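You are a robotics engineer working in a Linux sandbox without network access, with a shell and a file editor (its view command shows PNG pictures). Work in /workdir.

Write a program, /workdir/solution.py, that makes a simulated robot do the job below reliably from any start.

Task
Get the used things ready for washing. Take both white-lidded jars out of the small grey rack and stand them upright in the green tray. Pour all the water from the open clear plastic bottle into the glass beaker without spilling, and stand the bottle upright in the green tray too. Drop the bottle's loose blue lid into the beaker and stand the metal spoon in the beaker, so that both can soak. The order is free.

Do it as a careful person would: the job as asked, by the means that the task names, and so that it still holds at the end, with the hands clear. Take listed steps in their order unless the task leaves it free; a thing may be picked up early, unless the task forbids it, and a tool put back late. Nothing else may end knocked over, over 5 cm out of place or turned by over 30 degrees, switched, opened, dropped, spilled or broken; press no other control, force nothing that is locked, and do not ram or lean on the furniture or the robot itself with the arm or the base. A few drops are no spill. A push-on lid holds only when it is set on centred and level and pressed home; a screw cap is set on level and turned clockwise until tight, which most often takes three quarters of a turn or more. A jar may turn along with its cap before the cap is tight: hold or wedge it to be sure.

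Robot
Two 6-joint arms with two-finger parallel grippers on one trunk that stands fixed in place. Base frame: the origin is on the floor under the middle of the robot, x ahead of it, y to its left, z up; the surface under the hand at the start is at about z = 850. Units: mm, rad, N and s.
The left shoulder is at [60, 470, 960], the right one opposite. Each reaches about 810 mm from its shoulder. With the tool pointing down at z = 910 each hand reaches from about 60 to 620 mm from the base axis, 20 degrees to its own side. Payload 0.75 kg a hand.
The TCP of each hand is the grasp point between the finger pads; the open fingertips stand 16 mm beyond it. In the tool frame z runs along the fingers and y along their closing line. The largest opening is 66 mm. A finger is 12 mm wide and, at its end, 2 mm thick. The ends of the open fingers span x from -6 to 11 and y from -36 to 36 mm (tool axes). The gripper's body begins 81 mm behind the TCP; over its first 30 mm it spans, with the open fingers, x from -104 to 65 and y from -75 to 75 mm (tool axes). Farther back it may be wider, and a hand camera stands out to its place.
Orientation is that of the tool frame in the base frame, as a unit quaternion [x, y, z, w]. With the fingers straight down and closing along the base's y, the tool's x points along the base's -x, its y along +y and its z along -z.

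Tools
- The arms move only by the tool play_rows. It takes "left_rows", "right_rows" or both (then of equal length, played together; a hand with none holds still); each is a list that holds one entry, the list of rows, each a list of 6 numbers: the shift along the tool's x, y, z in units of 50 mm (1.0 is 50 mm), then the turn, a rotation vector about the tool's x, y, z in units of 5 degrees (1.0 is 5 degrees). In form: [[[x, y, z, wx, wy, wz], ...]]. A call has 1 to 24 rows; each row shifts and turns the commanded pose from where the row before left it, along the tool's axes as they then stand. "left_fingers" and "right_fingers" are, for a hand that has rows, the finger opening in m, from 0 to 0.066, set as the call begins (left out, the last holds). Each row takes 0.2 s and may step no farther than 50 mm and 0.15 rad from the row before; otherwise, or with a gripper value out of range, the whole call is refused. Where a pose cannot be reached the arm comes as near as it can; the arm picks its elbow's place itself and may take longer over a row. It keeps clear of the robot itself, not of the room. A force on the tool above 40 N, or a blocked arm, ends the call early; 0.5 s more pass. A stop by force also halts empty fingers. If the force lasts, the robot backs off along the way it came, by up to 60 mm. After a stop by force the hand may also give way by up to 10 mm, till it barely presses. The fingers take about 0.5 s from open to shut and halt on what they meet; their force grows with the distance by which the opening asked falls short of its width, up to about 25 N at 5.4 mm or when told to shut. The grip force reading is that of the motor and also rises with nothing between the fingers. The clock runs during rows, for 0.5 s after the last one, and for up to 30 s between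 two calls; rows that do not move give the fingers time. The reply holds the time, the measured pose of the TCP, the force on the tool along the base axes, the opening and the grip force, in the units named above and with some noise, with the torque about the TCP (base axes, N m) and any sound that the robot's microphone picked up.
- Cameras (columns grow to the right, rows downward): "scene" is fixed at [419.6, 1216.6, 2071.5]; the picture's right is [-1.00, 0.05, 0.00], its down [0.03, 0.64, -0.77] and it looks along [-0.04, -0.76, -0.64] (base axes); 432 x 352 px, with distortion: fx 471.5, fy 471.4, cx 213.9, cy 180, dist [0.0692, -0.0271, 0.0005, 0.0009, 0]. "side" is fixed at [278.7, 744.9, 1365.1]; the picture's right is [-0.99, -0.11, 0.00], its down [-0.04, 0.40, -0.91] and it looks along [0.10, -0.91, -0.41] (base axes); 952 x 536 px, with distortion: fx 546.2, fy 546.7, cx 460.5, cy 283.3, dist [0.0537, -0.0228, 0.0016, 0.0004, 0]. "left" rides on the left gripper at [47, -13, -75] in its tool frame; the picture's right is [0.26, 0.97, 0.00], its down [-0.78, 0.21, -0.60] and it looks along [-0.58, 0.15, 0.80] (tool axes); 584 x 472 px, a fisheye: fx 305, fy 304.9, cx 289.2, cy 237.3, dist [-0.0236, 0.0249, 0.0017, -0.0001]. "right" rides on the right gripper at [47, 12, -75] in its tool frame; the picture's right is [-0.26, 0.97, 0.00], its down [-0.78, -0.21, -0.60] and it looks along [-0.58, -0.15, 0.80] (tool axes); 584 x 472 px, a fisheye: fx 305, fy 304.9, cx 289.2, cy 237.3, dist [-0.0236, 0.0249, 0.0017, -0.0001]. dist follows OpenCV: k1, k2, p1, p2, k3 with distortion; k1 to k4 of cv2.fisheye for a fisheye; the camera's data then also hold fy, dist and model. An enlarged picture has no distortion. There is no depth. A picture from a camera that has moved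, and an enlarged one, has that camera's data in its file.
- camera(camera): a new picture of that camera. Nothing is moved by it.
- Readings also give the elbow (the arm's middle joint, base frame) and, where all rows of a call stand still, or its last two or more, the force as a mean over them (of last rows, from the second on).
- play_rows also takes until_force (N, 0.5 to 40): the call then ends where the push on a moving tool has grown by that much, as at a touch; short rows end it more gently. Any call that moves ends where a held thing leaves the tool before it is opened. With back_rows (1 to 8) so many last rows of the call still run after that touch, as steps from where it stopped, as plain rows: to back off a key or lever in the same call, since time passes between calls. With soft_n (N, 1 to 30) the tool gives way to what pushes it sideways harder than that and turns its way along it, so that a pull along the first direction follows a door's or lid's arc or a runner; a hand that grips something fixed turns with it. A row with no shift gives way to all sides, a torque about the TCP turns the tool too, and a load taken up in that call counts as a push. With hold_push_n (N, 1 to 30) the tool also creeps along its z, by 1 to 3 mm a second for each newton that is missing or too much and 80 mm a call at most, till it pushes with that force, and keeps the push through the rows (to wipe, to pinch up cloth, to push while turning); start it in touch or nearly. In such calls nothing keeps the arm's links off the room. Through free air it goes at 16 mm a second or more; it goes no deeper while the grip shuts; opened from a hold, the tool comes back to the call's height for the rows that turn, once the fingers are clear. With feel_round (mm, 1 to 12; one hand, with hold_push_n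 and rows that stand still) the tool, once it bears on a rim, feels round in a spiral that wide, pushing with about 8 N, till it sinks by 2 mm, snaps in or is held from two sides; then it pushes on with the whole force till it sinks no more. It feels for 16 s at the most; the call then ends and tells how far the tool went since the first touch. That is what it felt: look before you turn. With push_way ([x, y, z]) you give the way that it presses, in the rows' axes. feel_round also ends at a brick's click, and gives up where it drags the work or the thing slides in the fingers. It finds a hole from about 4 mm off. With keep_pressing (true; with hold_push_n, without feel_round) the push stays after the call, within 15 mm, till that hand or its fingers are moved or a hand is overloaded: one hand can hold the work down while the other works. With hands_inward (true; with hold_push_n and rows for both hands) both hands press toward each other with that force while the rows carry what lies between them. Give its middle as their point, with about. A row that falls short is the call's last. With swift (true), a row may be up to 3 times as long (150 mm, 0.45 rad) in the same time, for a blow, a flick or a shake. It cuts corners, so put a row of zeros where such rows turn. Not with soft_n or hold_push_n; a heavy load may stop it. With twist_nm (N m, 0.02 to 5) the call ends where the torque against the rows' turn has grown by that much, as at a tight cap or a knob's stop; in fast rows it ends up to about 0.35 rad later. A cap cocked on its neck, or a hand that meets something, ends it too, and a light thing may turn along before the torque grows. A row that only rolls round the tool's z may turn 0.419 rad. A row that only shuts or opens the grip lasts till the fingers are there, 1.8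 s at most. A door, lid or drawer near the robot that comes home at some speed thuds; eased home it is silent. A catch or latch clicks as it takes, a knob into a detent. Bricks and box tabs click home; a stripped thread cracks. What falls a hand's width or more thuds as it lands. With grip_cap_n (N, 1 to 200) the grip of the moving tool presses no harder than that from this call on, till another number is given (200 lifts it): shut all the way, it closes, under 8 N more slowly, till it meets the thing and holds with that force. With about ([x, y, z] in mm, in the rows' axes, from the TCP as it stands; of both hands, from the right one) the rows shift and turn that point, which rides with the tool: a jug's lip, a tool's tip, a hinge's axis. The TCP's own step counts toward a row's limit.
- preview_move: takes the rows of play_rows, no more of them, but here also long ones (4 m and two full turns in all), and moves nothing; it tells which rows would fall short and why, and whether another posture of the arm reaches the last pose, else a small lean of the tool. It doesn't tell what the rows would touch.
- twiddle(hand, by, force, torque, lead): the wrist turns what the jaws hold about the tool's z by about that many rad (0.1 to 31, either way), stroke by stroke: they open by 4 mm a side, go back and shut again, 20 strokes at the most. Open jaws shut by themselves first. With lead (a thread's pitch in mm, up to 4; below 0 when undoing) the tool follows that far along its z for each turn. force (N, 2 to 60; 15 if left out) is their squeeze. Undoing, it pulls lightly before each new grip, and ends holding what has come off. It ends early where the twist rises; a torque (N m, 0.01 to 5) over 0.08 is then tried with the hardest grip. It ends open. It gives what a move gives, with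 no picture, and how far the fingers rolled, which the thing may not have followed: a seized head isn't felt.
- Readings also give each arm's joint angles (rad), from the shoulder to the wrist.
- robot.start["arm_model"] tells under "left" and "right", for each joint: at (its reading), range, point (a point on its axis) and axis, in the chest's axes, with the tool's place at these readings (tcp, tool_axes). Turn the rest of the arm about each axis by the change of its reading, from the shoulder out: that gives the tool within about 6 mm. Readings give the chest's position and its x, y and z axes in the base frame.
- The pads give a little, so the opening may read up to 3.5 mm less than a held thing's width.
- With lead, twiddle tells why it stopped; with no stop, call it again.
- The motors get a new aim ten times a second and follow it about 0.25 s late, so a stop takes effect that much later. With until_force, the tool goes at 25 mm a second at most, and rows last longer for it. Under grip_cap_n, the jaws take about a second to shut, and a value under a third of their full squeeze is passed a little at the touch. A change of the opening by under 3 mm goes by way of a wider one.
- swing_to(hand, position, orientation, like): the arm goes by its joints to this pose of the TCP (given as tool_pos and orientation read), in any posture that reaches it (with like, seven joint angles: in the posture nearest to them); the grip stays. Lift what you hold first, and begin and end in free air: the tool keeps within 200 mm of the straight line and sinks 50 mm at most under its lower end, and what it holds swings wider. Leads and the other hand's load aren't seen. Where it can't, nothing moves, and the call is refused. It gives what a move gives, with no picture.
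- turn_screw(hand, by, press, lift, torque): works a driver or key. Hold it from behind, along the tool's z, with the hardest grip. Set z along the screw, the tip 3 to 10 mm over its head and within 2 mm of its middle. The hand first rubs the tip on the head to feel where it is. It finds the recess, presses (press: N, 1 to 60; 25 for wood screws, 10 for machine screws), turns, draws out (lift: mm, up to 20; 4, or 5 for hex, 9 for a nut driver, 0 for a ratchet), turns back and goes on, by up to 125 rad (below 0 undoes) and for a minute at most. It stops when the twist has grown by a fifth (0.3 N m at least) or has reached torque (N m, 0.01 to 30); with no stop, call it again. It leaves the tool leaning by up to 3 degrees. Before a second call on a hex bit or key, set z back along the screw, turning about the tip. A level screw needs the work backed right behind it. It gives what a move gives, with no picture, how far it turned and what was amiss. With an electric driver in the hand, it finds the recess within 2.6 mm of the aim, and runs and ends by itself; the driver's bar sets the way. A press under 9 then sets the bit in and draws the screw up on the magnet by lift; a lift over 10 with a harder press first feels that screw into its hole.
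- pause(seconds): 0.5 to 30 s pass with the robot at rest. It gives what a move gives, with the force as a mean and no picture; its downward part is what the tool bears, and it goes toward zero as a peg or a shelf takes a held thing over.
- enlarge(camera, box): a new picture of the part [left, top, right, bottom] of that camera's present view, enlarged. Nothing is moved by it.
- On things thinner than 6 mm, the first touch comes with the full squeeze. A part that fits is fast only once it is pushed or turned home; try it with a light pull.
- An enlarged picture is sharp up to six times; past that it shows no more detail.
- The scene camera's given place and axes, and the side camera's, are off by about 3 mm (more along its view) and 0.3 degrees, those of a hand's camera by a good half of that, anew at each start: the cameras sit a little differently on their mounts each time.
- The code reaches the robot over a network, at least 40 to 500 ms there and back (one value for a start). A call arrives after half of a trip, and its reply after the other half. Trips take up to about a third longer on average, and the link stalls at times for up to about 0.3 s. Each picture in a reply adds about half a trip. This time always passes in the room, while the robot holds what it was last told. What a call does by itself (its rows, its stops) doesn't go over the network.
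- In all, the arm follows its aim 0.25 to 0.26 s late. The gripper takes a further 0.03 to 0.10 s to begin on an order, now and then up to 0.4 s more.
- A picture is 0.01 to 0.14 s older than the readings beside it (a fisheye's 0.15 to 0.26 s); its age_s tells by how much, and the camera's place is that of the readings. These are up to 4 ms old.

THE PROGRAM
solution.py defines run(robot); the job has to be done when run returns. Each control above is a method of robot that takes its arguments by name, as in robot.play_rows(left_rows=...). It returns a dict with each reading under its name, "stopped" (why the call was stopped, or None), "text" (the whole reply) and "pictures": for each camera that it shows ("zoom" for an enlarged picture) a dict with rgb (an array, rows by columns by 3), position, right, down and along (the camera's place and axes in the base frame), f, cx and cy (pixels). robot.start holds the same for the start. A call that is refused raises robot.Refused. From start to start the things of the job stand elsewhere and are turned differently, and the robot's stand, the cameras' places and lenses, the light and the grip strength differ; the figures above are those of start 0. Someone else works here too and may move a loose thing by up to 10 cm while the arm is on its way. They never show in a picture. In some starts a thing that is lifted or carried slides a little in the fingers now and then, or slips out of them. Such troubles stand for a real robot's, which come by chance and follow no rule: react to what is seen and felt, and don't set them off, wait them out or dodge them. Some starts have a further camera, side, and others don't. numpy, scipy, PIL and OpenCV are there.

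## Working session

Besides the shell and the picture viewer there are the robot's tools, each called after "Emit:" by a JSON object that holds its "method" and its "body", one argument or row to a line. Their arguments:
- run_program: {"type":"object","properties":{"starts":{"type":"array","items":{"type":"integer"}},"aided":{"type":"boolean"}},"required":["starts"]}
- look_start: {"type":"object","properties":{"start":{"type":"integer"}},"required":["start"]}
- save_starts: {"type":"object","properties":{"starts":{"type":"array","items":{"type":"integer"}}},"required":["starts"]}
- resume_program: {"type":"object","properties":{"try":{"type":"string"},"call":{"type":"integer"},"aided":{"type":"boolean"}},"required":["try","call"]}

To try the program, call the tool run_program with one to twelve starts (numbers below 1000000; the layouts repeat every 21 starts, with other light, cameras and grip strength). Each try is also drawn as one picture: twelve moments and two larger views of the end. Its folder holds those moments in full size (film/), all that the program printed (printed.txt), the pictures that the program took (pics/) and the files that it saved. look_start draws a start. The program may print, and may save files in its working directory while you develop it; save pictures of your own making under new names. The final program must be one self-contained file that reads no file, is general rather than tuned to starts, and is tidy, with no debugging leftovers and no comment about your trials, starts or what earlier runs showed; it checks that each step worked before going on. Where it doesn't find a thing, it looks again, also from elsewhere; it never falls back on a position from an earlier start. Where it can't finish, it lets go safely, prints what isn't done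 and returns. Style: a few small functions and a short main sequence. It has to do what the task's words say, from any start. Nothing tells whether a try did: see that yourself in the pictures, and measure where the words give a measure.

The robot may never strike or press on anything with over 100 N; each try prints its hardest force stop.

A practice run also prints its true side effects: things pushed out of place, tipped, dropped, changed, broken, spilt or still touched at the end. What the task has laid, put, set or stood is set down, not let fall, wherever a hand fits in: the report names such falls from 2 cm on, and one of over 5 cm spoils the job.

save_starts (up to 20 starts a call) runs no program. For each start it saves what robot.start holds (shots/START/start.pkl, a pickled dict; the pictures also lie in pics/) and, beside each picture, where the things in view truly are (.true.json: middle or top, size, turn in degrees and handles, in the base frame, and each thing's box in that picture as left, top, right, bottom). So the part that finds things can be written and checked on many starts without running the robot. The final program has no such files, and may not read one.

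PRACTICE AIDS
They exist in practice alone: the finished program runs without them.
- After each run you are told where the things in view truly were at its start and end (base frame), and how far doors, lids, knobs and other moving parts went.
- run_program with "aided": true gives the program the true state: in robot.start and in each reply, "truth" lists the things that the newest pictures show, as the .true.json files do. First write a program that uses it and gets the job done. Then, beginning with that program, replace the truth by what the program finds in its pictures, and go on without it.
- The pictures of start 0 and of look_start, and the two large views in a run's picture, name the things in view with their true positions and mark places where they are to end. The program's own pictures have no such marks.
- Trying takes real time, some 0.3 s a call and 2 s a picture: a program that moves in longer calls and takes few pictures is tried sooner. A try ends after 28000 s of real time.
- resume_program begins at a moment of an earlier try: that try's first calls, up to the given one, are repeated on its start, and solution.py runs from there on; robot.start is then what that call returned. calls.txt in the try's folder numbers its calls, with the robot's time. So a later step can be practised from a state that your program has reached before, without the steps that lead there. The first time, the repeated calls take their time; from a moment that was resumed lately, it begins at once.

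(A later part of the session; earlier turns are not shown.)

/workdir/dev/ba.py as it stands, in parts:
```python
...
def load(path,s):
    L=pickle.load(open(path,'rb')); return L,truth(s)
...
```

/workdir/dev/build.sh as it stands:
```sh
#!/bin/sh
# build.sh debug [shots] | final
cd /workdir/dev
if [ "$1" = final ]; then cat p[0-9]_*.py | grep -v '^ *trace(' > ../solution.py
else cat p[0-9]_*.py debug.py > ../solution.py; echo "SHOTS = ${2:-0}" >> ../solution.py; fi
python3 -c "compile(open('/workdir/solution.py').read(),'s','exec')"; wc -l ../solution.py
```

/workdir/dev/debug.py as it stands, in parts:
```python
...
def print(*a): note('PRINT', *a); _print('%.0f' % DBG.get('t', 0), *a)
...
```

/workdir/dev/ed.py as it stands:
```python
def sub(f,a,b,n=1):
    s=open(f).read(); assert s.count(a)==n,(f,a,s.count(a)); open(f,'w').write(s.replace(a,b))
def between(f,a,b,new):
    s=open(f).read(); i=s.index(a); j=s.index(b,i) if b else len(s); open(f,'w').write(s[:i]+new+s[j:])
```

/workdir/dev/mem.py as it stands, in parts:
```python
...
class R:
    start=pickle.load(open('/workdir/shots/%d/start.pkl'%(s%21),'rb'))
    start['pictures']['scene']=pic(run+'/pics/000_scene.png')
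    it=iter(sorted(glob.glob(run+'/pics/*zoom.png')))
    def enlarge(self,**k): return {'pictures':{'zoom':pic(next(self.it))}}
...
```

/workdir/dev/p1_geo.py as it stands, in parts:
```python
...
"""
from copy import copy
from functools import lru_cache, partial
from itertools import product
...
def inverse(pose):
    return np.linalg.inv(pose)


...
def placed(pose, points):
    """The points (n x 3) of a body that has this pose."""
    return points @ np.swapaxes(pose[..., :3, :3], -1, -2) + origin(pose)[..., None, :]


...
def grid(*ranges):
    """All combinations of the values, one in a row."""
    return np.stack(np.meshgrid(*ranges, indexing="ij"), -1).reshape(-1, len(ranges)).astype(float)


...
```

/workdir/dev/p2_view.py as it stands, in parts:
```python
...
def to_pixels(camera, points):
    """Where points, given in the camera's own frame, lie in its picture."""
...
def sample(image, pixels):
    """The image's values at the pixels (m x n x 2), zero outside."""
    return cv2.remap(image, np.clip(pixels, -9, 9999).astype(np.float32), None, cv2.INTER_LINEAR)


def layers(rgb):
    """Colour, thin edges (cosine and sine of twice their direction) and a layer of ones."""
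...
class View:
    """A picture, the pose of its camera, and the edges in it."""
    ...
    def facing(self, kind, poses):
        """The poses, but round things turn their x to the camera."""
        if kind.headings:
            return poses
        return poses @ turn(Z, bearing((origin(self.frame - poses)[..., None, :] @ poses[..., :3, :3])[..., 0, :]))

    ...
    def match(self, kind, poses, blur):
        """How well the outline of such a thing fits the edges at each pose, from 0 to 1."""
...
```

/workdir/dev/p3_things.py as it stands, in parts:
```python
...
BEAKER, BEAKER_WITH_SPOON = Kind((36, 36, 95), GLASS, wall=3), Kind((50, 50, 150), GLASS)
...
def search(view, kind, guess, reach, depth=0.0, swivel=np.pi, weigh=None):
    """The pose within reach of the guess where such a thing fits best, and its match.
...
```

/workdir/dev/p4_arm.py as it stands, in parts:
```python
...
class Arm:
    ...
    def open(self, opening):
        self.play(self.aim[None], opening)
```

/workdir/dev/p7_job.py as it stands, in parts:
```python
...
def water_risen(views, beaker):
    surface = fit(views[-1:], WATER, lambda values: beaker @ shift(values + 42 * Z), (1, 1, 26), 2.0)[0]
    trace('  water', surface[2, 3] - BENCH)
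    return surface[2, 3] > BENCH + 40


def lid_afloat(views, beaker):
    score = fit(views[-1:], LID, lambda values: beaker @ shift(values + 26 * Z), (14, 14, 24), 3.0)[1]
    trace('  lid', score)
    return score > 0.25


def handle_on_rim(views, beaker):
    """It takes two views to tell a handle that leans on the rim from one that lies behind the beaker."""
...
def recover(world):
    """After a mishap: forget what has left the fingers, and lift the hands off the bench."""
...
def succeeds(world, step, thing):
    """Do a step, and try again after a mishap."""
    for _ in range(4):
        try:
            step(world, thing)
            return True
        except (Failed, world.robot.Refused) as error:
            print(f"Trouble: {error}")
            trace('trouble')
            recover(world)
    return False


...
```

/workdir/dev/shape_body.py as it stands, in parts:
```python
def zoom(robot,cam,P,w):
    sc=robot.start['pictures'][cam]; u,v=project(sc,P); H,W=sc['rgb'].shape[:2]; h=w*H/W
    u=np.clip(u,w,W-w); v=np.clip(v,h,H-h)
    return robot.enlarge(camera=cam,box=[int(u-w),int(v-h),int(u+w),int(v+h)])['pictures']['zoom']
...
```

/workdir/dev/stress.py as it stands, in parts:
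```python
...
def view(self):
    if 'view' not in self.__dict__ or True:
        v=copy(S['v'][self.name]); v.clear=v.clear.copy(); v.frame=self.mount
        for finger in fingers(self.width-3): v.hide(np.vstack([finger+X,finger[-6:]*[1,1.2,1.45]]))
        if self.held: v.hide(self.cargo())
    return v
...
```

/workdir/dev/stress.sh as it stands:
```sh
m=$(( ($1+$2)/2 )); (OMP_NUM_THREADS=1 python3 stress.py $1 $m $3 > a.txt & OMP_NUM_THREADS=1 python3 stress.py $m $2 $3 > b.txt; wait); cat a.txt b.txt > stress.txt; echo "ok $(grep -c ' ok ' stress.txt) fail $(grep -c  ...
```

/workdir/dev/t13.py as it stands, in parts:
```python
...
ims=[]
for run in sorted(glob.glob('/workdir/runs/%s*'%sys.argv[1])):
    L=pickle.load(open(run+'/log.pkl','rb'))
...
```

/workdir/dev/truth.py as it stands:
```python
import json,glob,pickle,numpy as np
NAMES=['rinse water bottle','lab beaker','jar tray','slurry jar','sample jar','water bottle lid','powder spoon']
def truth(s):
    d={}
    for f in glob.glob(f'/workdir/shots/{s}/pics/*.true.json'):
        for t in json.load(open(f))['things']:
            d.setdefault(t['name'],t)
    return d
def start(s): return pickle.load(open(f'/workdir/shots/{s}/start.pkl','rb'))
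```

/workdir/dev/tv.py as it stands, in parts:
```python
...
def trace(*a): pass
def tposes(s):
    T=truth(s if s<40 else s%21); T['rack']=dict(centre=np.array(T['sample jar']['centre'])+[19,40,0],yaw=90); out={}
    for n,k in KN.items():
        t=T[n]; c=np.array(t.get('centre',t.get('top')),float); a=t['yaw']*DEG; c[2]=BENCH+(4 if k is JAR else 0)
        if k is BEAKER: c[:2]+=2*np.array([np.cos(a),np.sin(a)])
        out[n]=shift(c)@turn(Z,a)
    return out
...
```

```bash
cd /workdir/dev; mkdir -p old15; cp p[0-9]_*.py old15/; cat ed.py; python3 - <<'E'
from ed import *
between('p2_view.py','        points, ahead = kind.outline\n','\n\ndef scene_view','''        poses = inverse(self.frame) @ poses
        pixels, ahead = (to_pixels(self.camera, placed(poses, points)) for points in kind.outline)
        along, clear = (ahead - pixels) @ [1, 1j], sample(self.clear, pixels)
        agreement = -(sample(edges, pixels) @ [1, 1j] * along.conj() / (along + 1e-9)).real
        scores = (np.clip(agreement, -0.5, 1) * clear).mean(1) / np.maximum(clear.mean(1), 0.75)
        if kind.tint:
            pixels = to_pixels(self.camera, placed(poses, kind.skin))
            clear = sample(self.clear, pixels)
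            tinted = (kind.tint(*np.moveaxis(sample(self.colour, pixels), -1, 0)) * clear).sum(1)
            scores *= np.clip(tinted / (0.6 * clear.sum(1) + 0.5), 0, 1)
        return scores
''')
between('p3_things.py','    values = grid(*[np.linspace(-span, span','\n\ndef search','''    def rate(values):
        poses = poses_at(values)
        scores = np.min([view.match(kind, view.facing(kind, poses), max(0.6 * step, 0.5)) for view in views], 0)
        return scores, scores * (weigh(poses) if weigh else 1)

    values = grid(*[np.linspace(-span, span, int(np.ceil(span / step)) * 2 + 1) for span in spans])
    around = grid(*[(-1, 0, 1) if span else [0] for span in spans])
    for keep in (150, 30, 8, 3, 1):
        scores, merits = np.hstack([rate(batch) for batch in np.array_split(values, len(values) // 3000 + 1)])
        order = np.argsort(-merits)[:keep]
        best, step = values[order], step / 2
        values = np.unique((best[:, None] + step * around).reshape(-1, len(spans)).round(4), axis=0)
    return poses_at(best)[0], scores[order[0]]
''')
E
sed -n '/def match/,/^def scene_view/p' p2_view.py; sed -n '/^def fit/,/^def search/p' p3_things.py; python3 mem.py 015_start75; python3 mem.py 015_start70 | head -9
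```

```text
def sub(f,a,b,n=1):
    s=open(f).read(); assert s.count(a)==n,(f,a,s.count(a)); open(f,'w').write(s.replace(a,b))
def between(f,a,b,new):
    s=open(f).read(); i=s.index(a); j=s.index(b,i) if b else len(s); open(f,'w').write(s[:i]+new+s[j:])
    def match(self, kind, poses, blur):
        """How well the outline of such a thing fits the edges at each pose, from 0 to 1."""
        sigma = max(blur * self.camera["f"] / self.away(poses).mean(), 0.9)
        edges = cv2.GaussianBlur(self.edges, (0, 0), sigma) * (2.5 * sigma)
        poses = inverse(self.frame) @ poses
        pixels, ahead = (to_pixels(self.camera, placed(poses, points)) for points in kind.outline)
        along, clear = (ahead - pixels) @ [1, 1j], sample(self.clear, pixels)
        agreement = -(sample(edges, pixels) @ [1, 1j] * along.conj() / (along + 1e-9)).real
        scores = (np.clip(agreement, -0.5, 1) * clear).mean(1) / np.maximum(clear.mean(1), 0.75)
        if kind.tint:
            pixels = to_pixels(self.camera, placed(poses, kind.skin))
            clear = sample(self.clear, pixels)
            tinted = (kind.tint(*np.moveaxis(sample(self.colour, pixels), -1, 0)) * clear).sum(1)
            scores *= np.clip(tinted / (0.6 * clear.sum(1) + 0.5), 0, 1)
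        return scores


def scene_view(robot, points, detail):
def fit(views, kind, poses_at, spans, step, weigh=None):
    """The best pose and its match in all views, coarse to fine. poses_at makes poses of values within the spans (mm)."""
    def rate(values):
        poses = poses_at(values)
        scores = np.min([view.match(kind, view.facing(kind, poses), max(0.6 * step, 0.5)) for view in views], 0)
        return scores, scores * (weigh(poses) if weigh else 1)

    values = grid(*[np.linspace(-span, span, int(np.ceil(span / step)) * 2 + 1) for span in spans])
    around = grid(*[(-1, 0, 1) if span else [0] for span in spans])
    for keep in (150, 30, 8, 3, 1):
        scores, merits = np.hstack([rate(batch) for batch in np.array_split(values, len(values) // 3000 + 1)])
        order = np.argsort(-merits)[:keep]
        best, step = values[order], step / 2
        values = np.unique((best[:, None] + step * around).reshape(-1, len(spans)).round(4), axis=0)
    return poses_at(best)[0], scores[order[0]]


def search(view, kind, guess, reach, depth=0.0, swivel=np.pi, weigh=None):
after imports 97
tray 0.765 [588.  119.1 852. ] rss 186 traced peak 77 6.7s
rack 0.55 [419.9 144.4 852. ] rss 186 traced peak 64 10.5s
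beaker 0.707 [458.  -88.4 852. ] rss 186 traced peak 46 11.0s
lid 0.793 [319.4  41.9 852. ] rss 186 traced peak 36 11.3s
bottle 0.575 [ 586.2 -279.6  852. ] rss 186 traced peak 47 11.8s
first jar 0.672 [399.6 105.9 852. ] rss 186 traced peak 39 12.2s
second jar 0.673 [399.8 185.8 852. ] rss 186 traced peak 39 12.7s
spoon 0.655 [ 328.1 -410.3  852. ] rss 215 traced peak 88 23.4s
take lid 4
take bottle 4
take first jar 4
take second jar 4
take spoon 1
allot 5
tray 7
pour 17
bench 7 215
after imports 97
tray 0.66 [577.8 -70.6 852. ] rss 202 traced peak 75 6.9s
rack 0.545 [422.  141.2 852. ] rss 202 traced peak 61 10.6s
beaker 0.719 [ 369.3 -111.4  852. ] rss 202 traced peak 43 11.0s
lid 0.78 [321.6  39.3 852. ] rss 202 traced peak 33 11.3s
bottle 0.6 [ 478.2 -315.1  852. ] rss 202 traced peak 45 11.8s
first jar 0.59 [402.5 103.8 852. ] rss 202 traced peak 37 12.2s
second jar 0.578 [402.8 183.7 852. ] rss 202 traced peak 37 12.6s
spoon 0.644 [ 404.7 -346.9  852. ] rss 234 traced peak 86 22.3s
```

View /workdir/runs/015_start82/film.png

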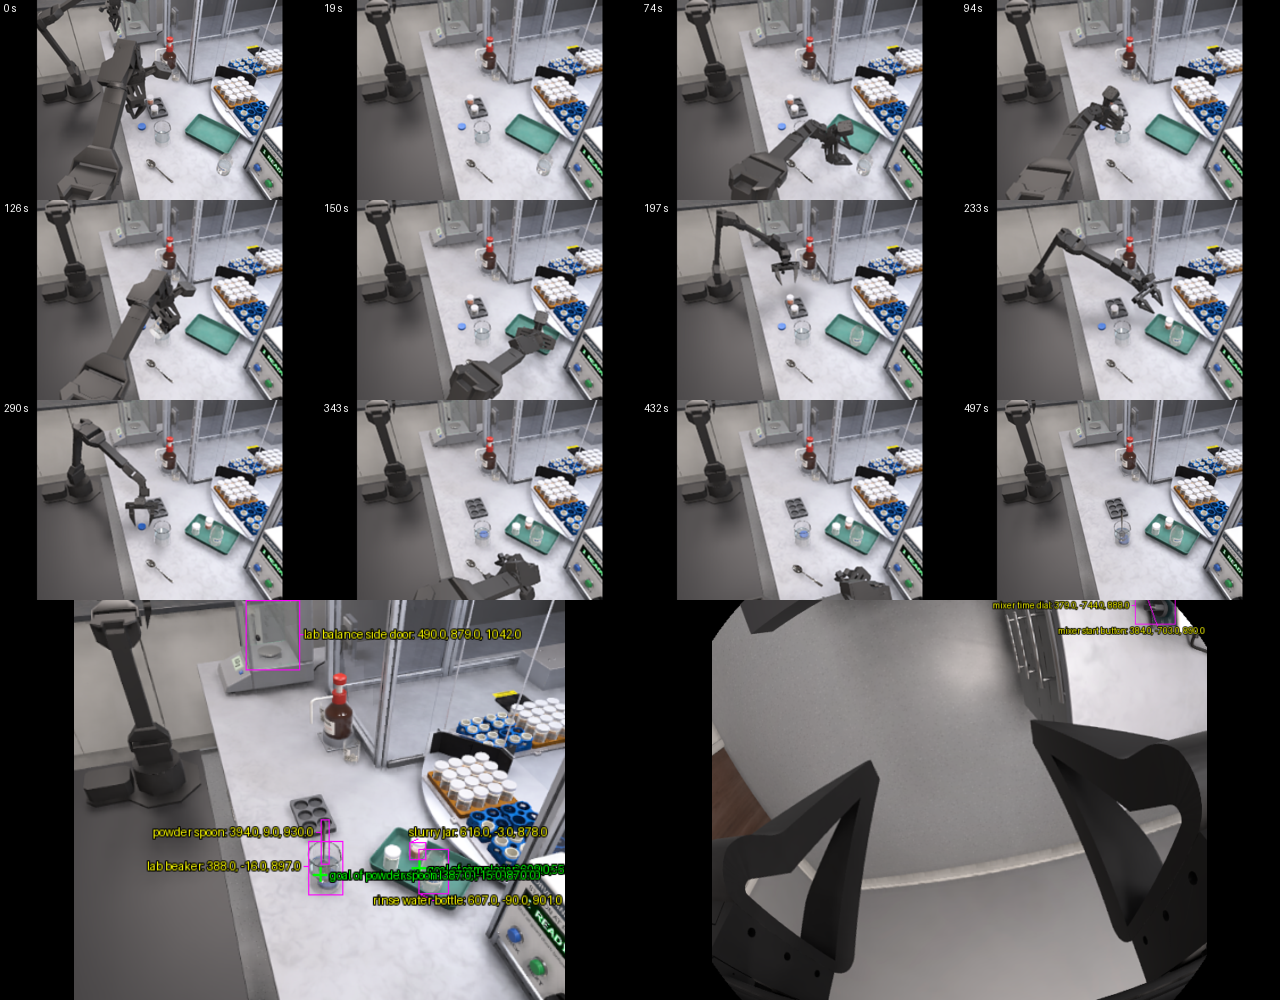

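```bash
cd /workdir/runs; ls 015_start82/film; cat 015_start82/printed.txt; sed -n '150,226p' 015_start82/calls.txt | tr '\n' ';'; cat ../dev/after.py; cat ../dev/sheet.py
```

```text
00_0s.png
01_19s.png
02_74s.png
03_94s.png
04_126s.png
05_150s.png
06_197s.png
07_233s.png
08_290s.png
09_343s.png
10_432s.png
11_497s.png
Trouble: the spoon slipped out of the fingers
Trouble: the spoon slipped out of the fingers
150 345.9 s play_rows;151 347.0 s play_rows;152 348.3 s pause;153 348.6 s camera;154 350.1 s play_rows;155 352.3 s play_rows;156 353.3 s play_rows;157 354.7 s play_rows;158 357.2 s play_rows;159 362.9 s play_rows;160 365.3 s play_rows;161 366.4 s swing_to;162 366.7 s enlarge;163 367.1 s enlarge;164 367.6 s enlarge;165 368.1 s enlarge;166 383.3 s play_rows;167 385.6 s play_rows;168 386.9 s pause;169 387.2 s camera;170 389.4 s play_rows;171 392.1 s play_rows;172 393.1 s play_rows;173 394.4 s pause;174 394.7 s camera;175 396.2 s play_rows;176 398.4 s play_rows;177 400.9 s play_rows;178 401.9 s play_rows;179 403.3 s play_rows;180 405.8 s play_rows;181 411.5 s play_rows;182 413.7 s play_rows;183 414.7 s swing_to;184 415.1 s enlarge;185 415.6 s enlarge;186 416.1 s enlarge;187 416.6 s enlarge;188 432.2 s play_rows;189 434.4 s play_rows;190 435.7 s pause;191 436.1 s camera;192 438.2 s play_rows;193 440.9 s play_rows;194 441.9 s play_rows;195 443.2 s pause;196 443.5 s camera;197 445.0 s play_rows;198 447.2 s play_rows;199 453.0 s play_rows;200 454.8 s play_rows;201 456.1 s pause;202 456.5 s camera;203 460.0 s play_rows;204 461.3 s pause;205 461.6 s camera;206 462.3 s enlarge;207 462.8 s enlarge;208 466.7 s play_rows;209 468.4 s play_rows;210 470.8 s play_rows;211 472.9 s play_rows;212 475.7 s play_rows;213 477.0 s pause;214 477.4 s camera;215 480.5 s play_rows;216 481.8 s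 pause;217 482.2 s camera;218 488.8 s play_rows;219 492.8 s play_rows;220 493.9 s swing_to;221 494.2 s enlarge;222 494.7 s enlarge;223 495.1 s enlarge;224 495.6 s enlarge;225 496.3 s enlarge;226 496.8 s enlarge;# after.py TAG RUN... : the first look after an event, cropped round the beaker
import sys,pickle,cv2,numpy as np
from tv import *
ims=[]
for run in sys.argv[2:]:
    L=pickle.load(open(f'/workdir/runs/{run}/log.pkl','rb')); armed=False; pick=None
    for e in L['events']:
        if e[0]==sys.argv[1]: armed=True; pick=None
        if e[0]=='look' and armed: pick=e; armed=False
    if pick is None: continue
    e=pick
    cam=list(L['calls'][e[1]-1][2]['pictures'].values())[0]
    v=View(cam,layers(cam['rgb'])); v.frame=e[3]
    im=np.ascontiguousarray(cam['rgb'][...,::-1])
    P=v.facing(BEAKER,e[4]['beaker'])
    for p in v.pixels(placed(P,BEAKER.outline[0])): cv2.circle(im,(int(p[0]),int(p[1])),1,(0,0,255),-1)
    im=np.ascontiguousarray(im[::-1,::-1]); cv2.putText(im,'%s %d'%(run[9:],e[1]),(3,14),0,0.5,(0,255,255),1); ims.append(im)
ims=ims[:9]
while len(ims)%3: ims.append(ims[0]*0)
cv2.imwrite('out.png',np.vstack([np.hstack(ims[i:i+3]) for i in range(0,len(ims),3)]))
import sys,cv2,numpy as np
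from truth import *
def sheet(imgs,cols,path,size=None):
    out=[]
    for im in imgs:
        if size: im=cv2.resize(im,size,interpolation=cv2.INTER_AREA)
        out.append(im)
    h=max(i.shape[0] for i in out); w=max(i.shape[1] for i in out)
    rows=(len(out)+cols-1)//cols
    S=np.zeros((rows*h,cols*w,3),np.uint8)
    for k,i in enumerate(out):
        S[k//cols*h:k//cols*h+i.shape[0],k%cols*w:k%cols*w+i.shape[1]]=i
    cv2.imwrite(path,S[:,:,::-1])
if __name__=='__main__':
    cam=sys.argv[1]; ss=[int(a) for a in sys.argv[3:]]
    ims=[]
    for s in ss:
        im=start(s)['pictures'][cam]['rgb'].copy(); cv2.putText(im,str(s),(5,20),0,0.7,(255,0,0),2); ims.append(im)
    sheet(ims,int(sys.argv[2]),'/workdir/dev/out.png')
```

```bash
cd /workdir/dev; ls ../runs/015_start82/pics | tail -30 | tr '\n' ' '; cat ../runs/015_start82/pics/$(ls ../runs/015_start82/pics | grep zoom.json | tail -1); python3 -c "
from PIL import Image; print(Image.open('/workdir/runs/015_start82/film/11_497s.png').size)"
```

```text
221_zoom.json 221_zoom.png 226_right.json 226_right.png 231_right.json 231_right.png 238_right.json 238_right.png 241_right.json 241_right.png 242_zoom.json 242_zoom.png 243_zoom.json 243_zoom.png 250_right.json 250_right.png 254_right.json 254_right.png 258_zoom.json 258_zoom.png 259_zoom.json 259_zoom.png 260_zoom.json 260_zoom.png 261_zoom.json 261_zoom.png 262_zoom.json 262_zoom.png 263_zoom.json 263_zoom.png {"position": [192.0, -612.6, 1661.6], "right": [0.955, -0.2967, 0.0], "down": [-0.2016, -0.6489, -0.7337], "along": [0.2177, 0.7007, -0.6795], "f": 1022.8, "cx": 7.0, "cy": 51.3, "age_s": 0.066}(640, 400)
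```

```bash
cd /workdir/dev; cat > ends.py <<'E'
# ends.py PREFIX: for each try, the last scene enlargement that shows the tray's things, and the last look into the beaker
import sys,glob,json,cv2,numpy as np
cells=[]
for run in sorted(glob.glob('/workdir/runs/%s*'%sys.argv[1])):
    hand=sorted(glob.glob(run+'/pics/*_left.png')+glob.glob(run+'/pics/*_right.png'))
    if len(hand)<5: continue
    last=cv2.imread(sorted(glob.glob(run+'/film/*'))[-1]); hsv=cv2.cvtColor(last,cv2.COLOR_BGR2HSV)
    zs=[cv2.imread(f) for f in sorted(glob.glob(run+'/pics/*zoom.png')) if f>hand[-1]]
    def green(im):
        b,g,r=np.moveaxis(im.astype(int),-1,0); return ((g>1.25*r)&(g>b)&(g>60)).sum()
    z=max(zs,key=green); h=cv2.imread(hand[-1])[::-1,::-1][90:442,116:468]
    z=cv2.resize(z,(int(z.shape[1]*352/z.shape[0]),352))[:,:432]; z=np.pad(z,((0,0),(0,432-z.shape[1]),(0,0)))
    c=np.ascontiguousarray(np.hstack([z,h])); cv2.putText(c,run.split('start')[1],(4,22),0,0.8,(0,255,255),2); cells.append(c)
for k in range(0,len(cells),6):
    part=cells[k:k+6]; part+= [part[0]*0]*(len(part)%2)
    cv2.imwrite('ends%d.png'%(k//6),np.vstack([np.hstack(part[i:i+2]) for i in range(0,len(part),2)]))
E
python3 ends.py 015
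```

```text
(no output)
```

View /workdir/dev/ends0.png

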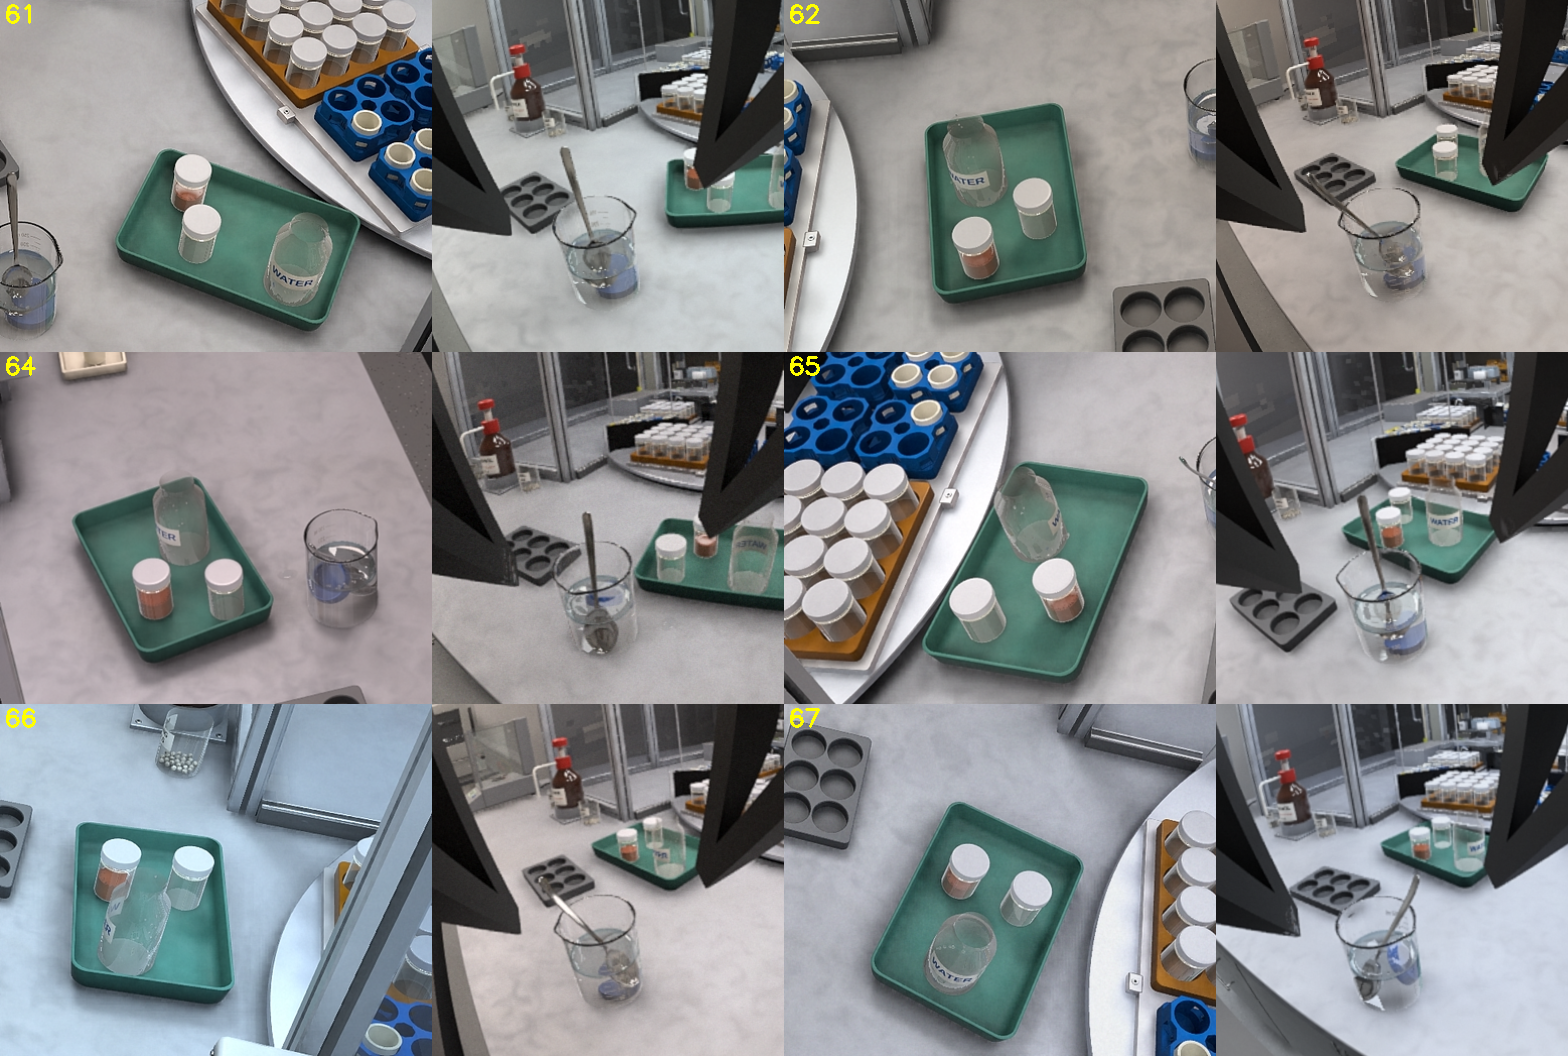

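View /workdir/dev/ends1.png

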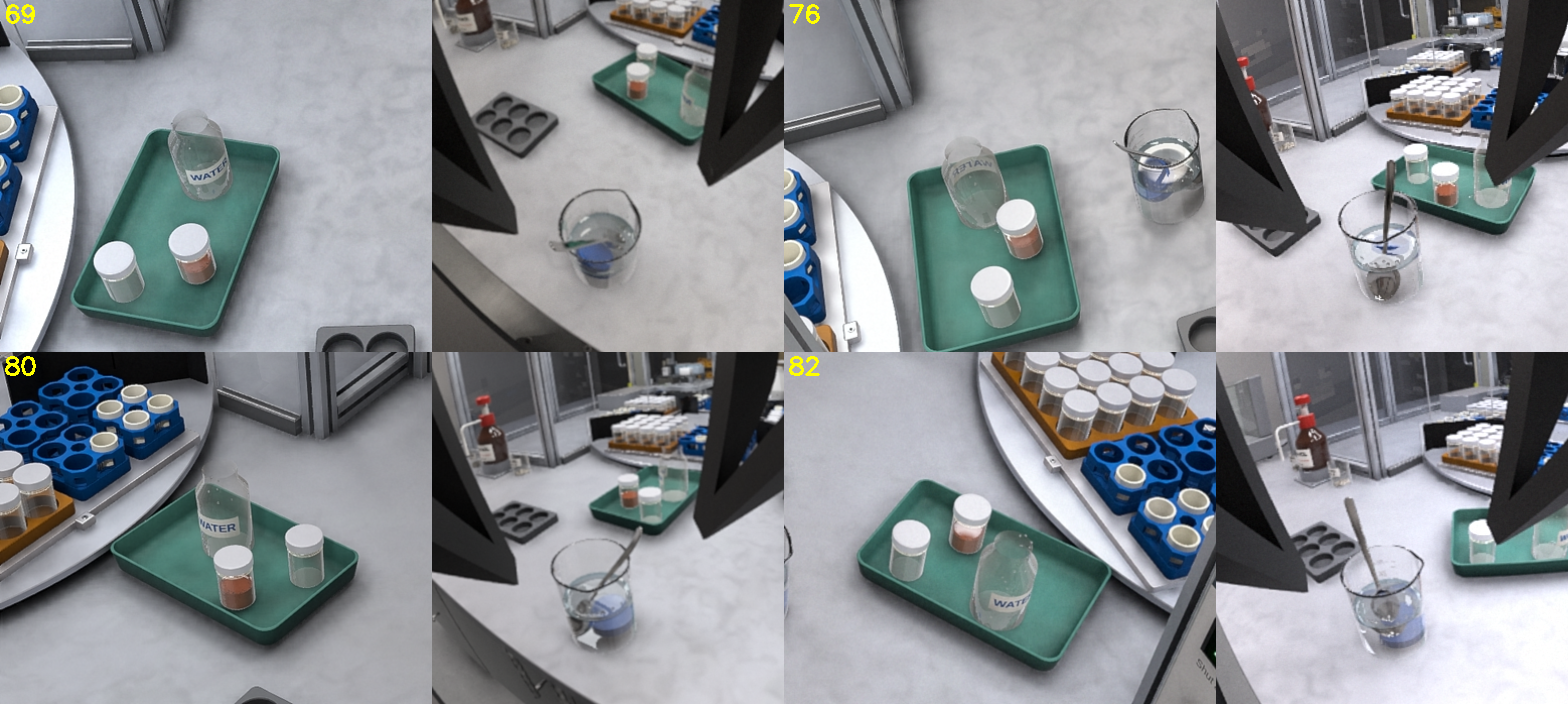

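```bash
cd /workdir/dev; python3 - <<'E'
from ed import *
sub('p1_geo.py','from copy import copy\n','from contextlib import suppress\nfrom copy import copy\n')
sub('p7_job.py','''    for _ in range(4):
        try:
            step(world, thing)''','''    for _ in range(6):
        try:
            step(world, thing)''')
sub('p7_job.py','''            trace('trouble')
            recover(world)
''','''            trace('trouble')
            with suppress(world.robot.Refused):
                recover(world)
''')
E
cat > t16.py <<'E'
# the beaker checks still run with the batched fit
import tv; from tv import *
import json
from PIL import Image
f=sorted(glob.glob('/workdir/runs/015_start61/pics/*_right.png')+glob.glob('/workdir/runs/015_start61/pics/*_left.png'))[-2:]
V=[]
for g in f:
    d=json.load(open(g[:-4]+'.json')); d['rgb']=np.array(Image.open(g).convert('RGB')); V.append(View(d,layers(d['rgb'])))
P=tposes(61%21)['lab beaker']
print(water_risen(V,P),lid_afloat(V,P),handle_on_rim(V,P),search(V[-1],BEAKER,P,30,20))
E
python3 t16.py; sh stress.sh 0 6; ./build.sh final; ps aux | grep -c stress; free -m
```

```text
False False True (array([[ -0.8,  -0.7,   0. , 389.6],
       [  0.7,  -0.8,   0. , -25.3],
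       [  0. ,   0. ,   1. , 839.2],
       [  0. ,   0. ,   0. ,   1. ]]), np.float64(0.6088288849220194))
ok 6 fail 0
1240 ../solution.py
1
               total        used        free      shared  buff/cache   available
Mem:            3984         387        3450          13         374        3597
Swap:              0           0           0
```

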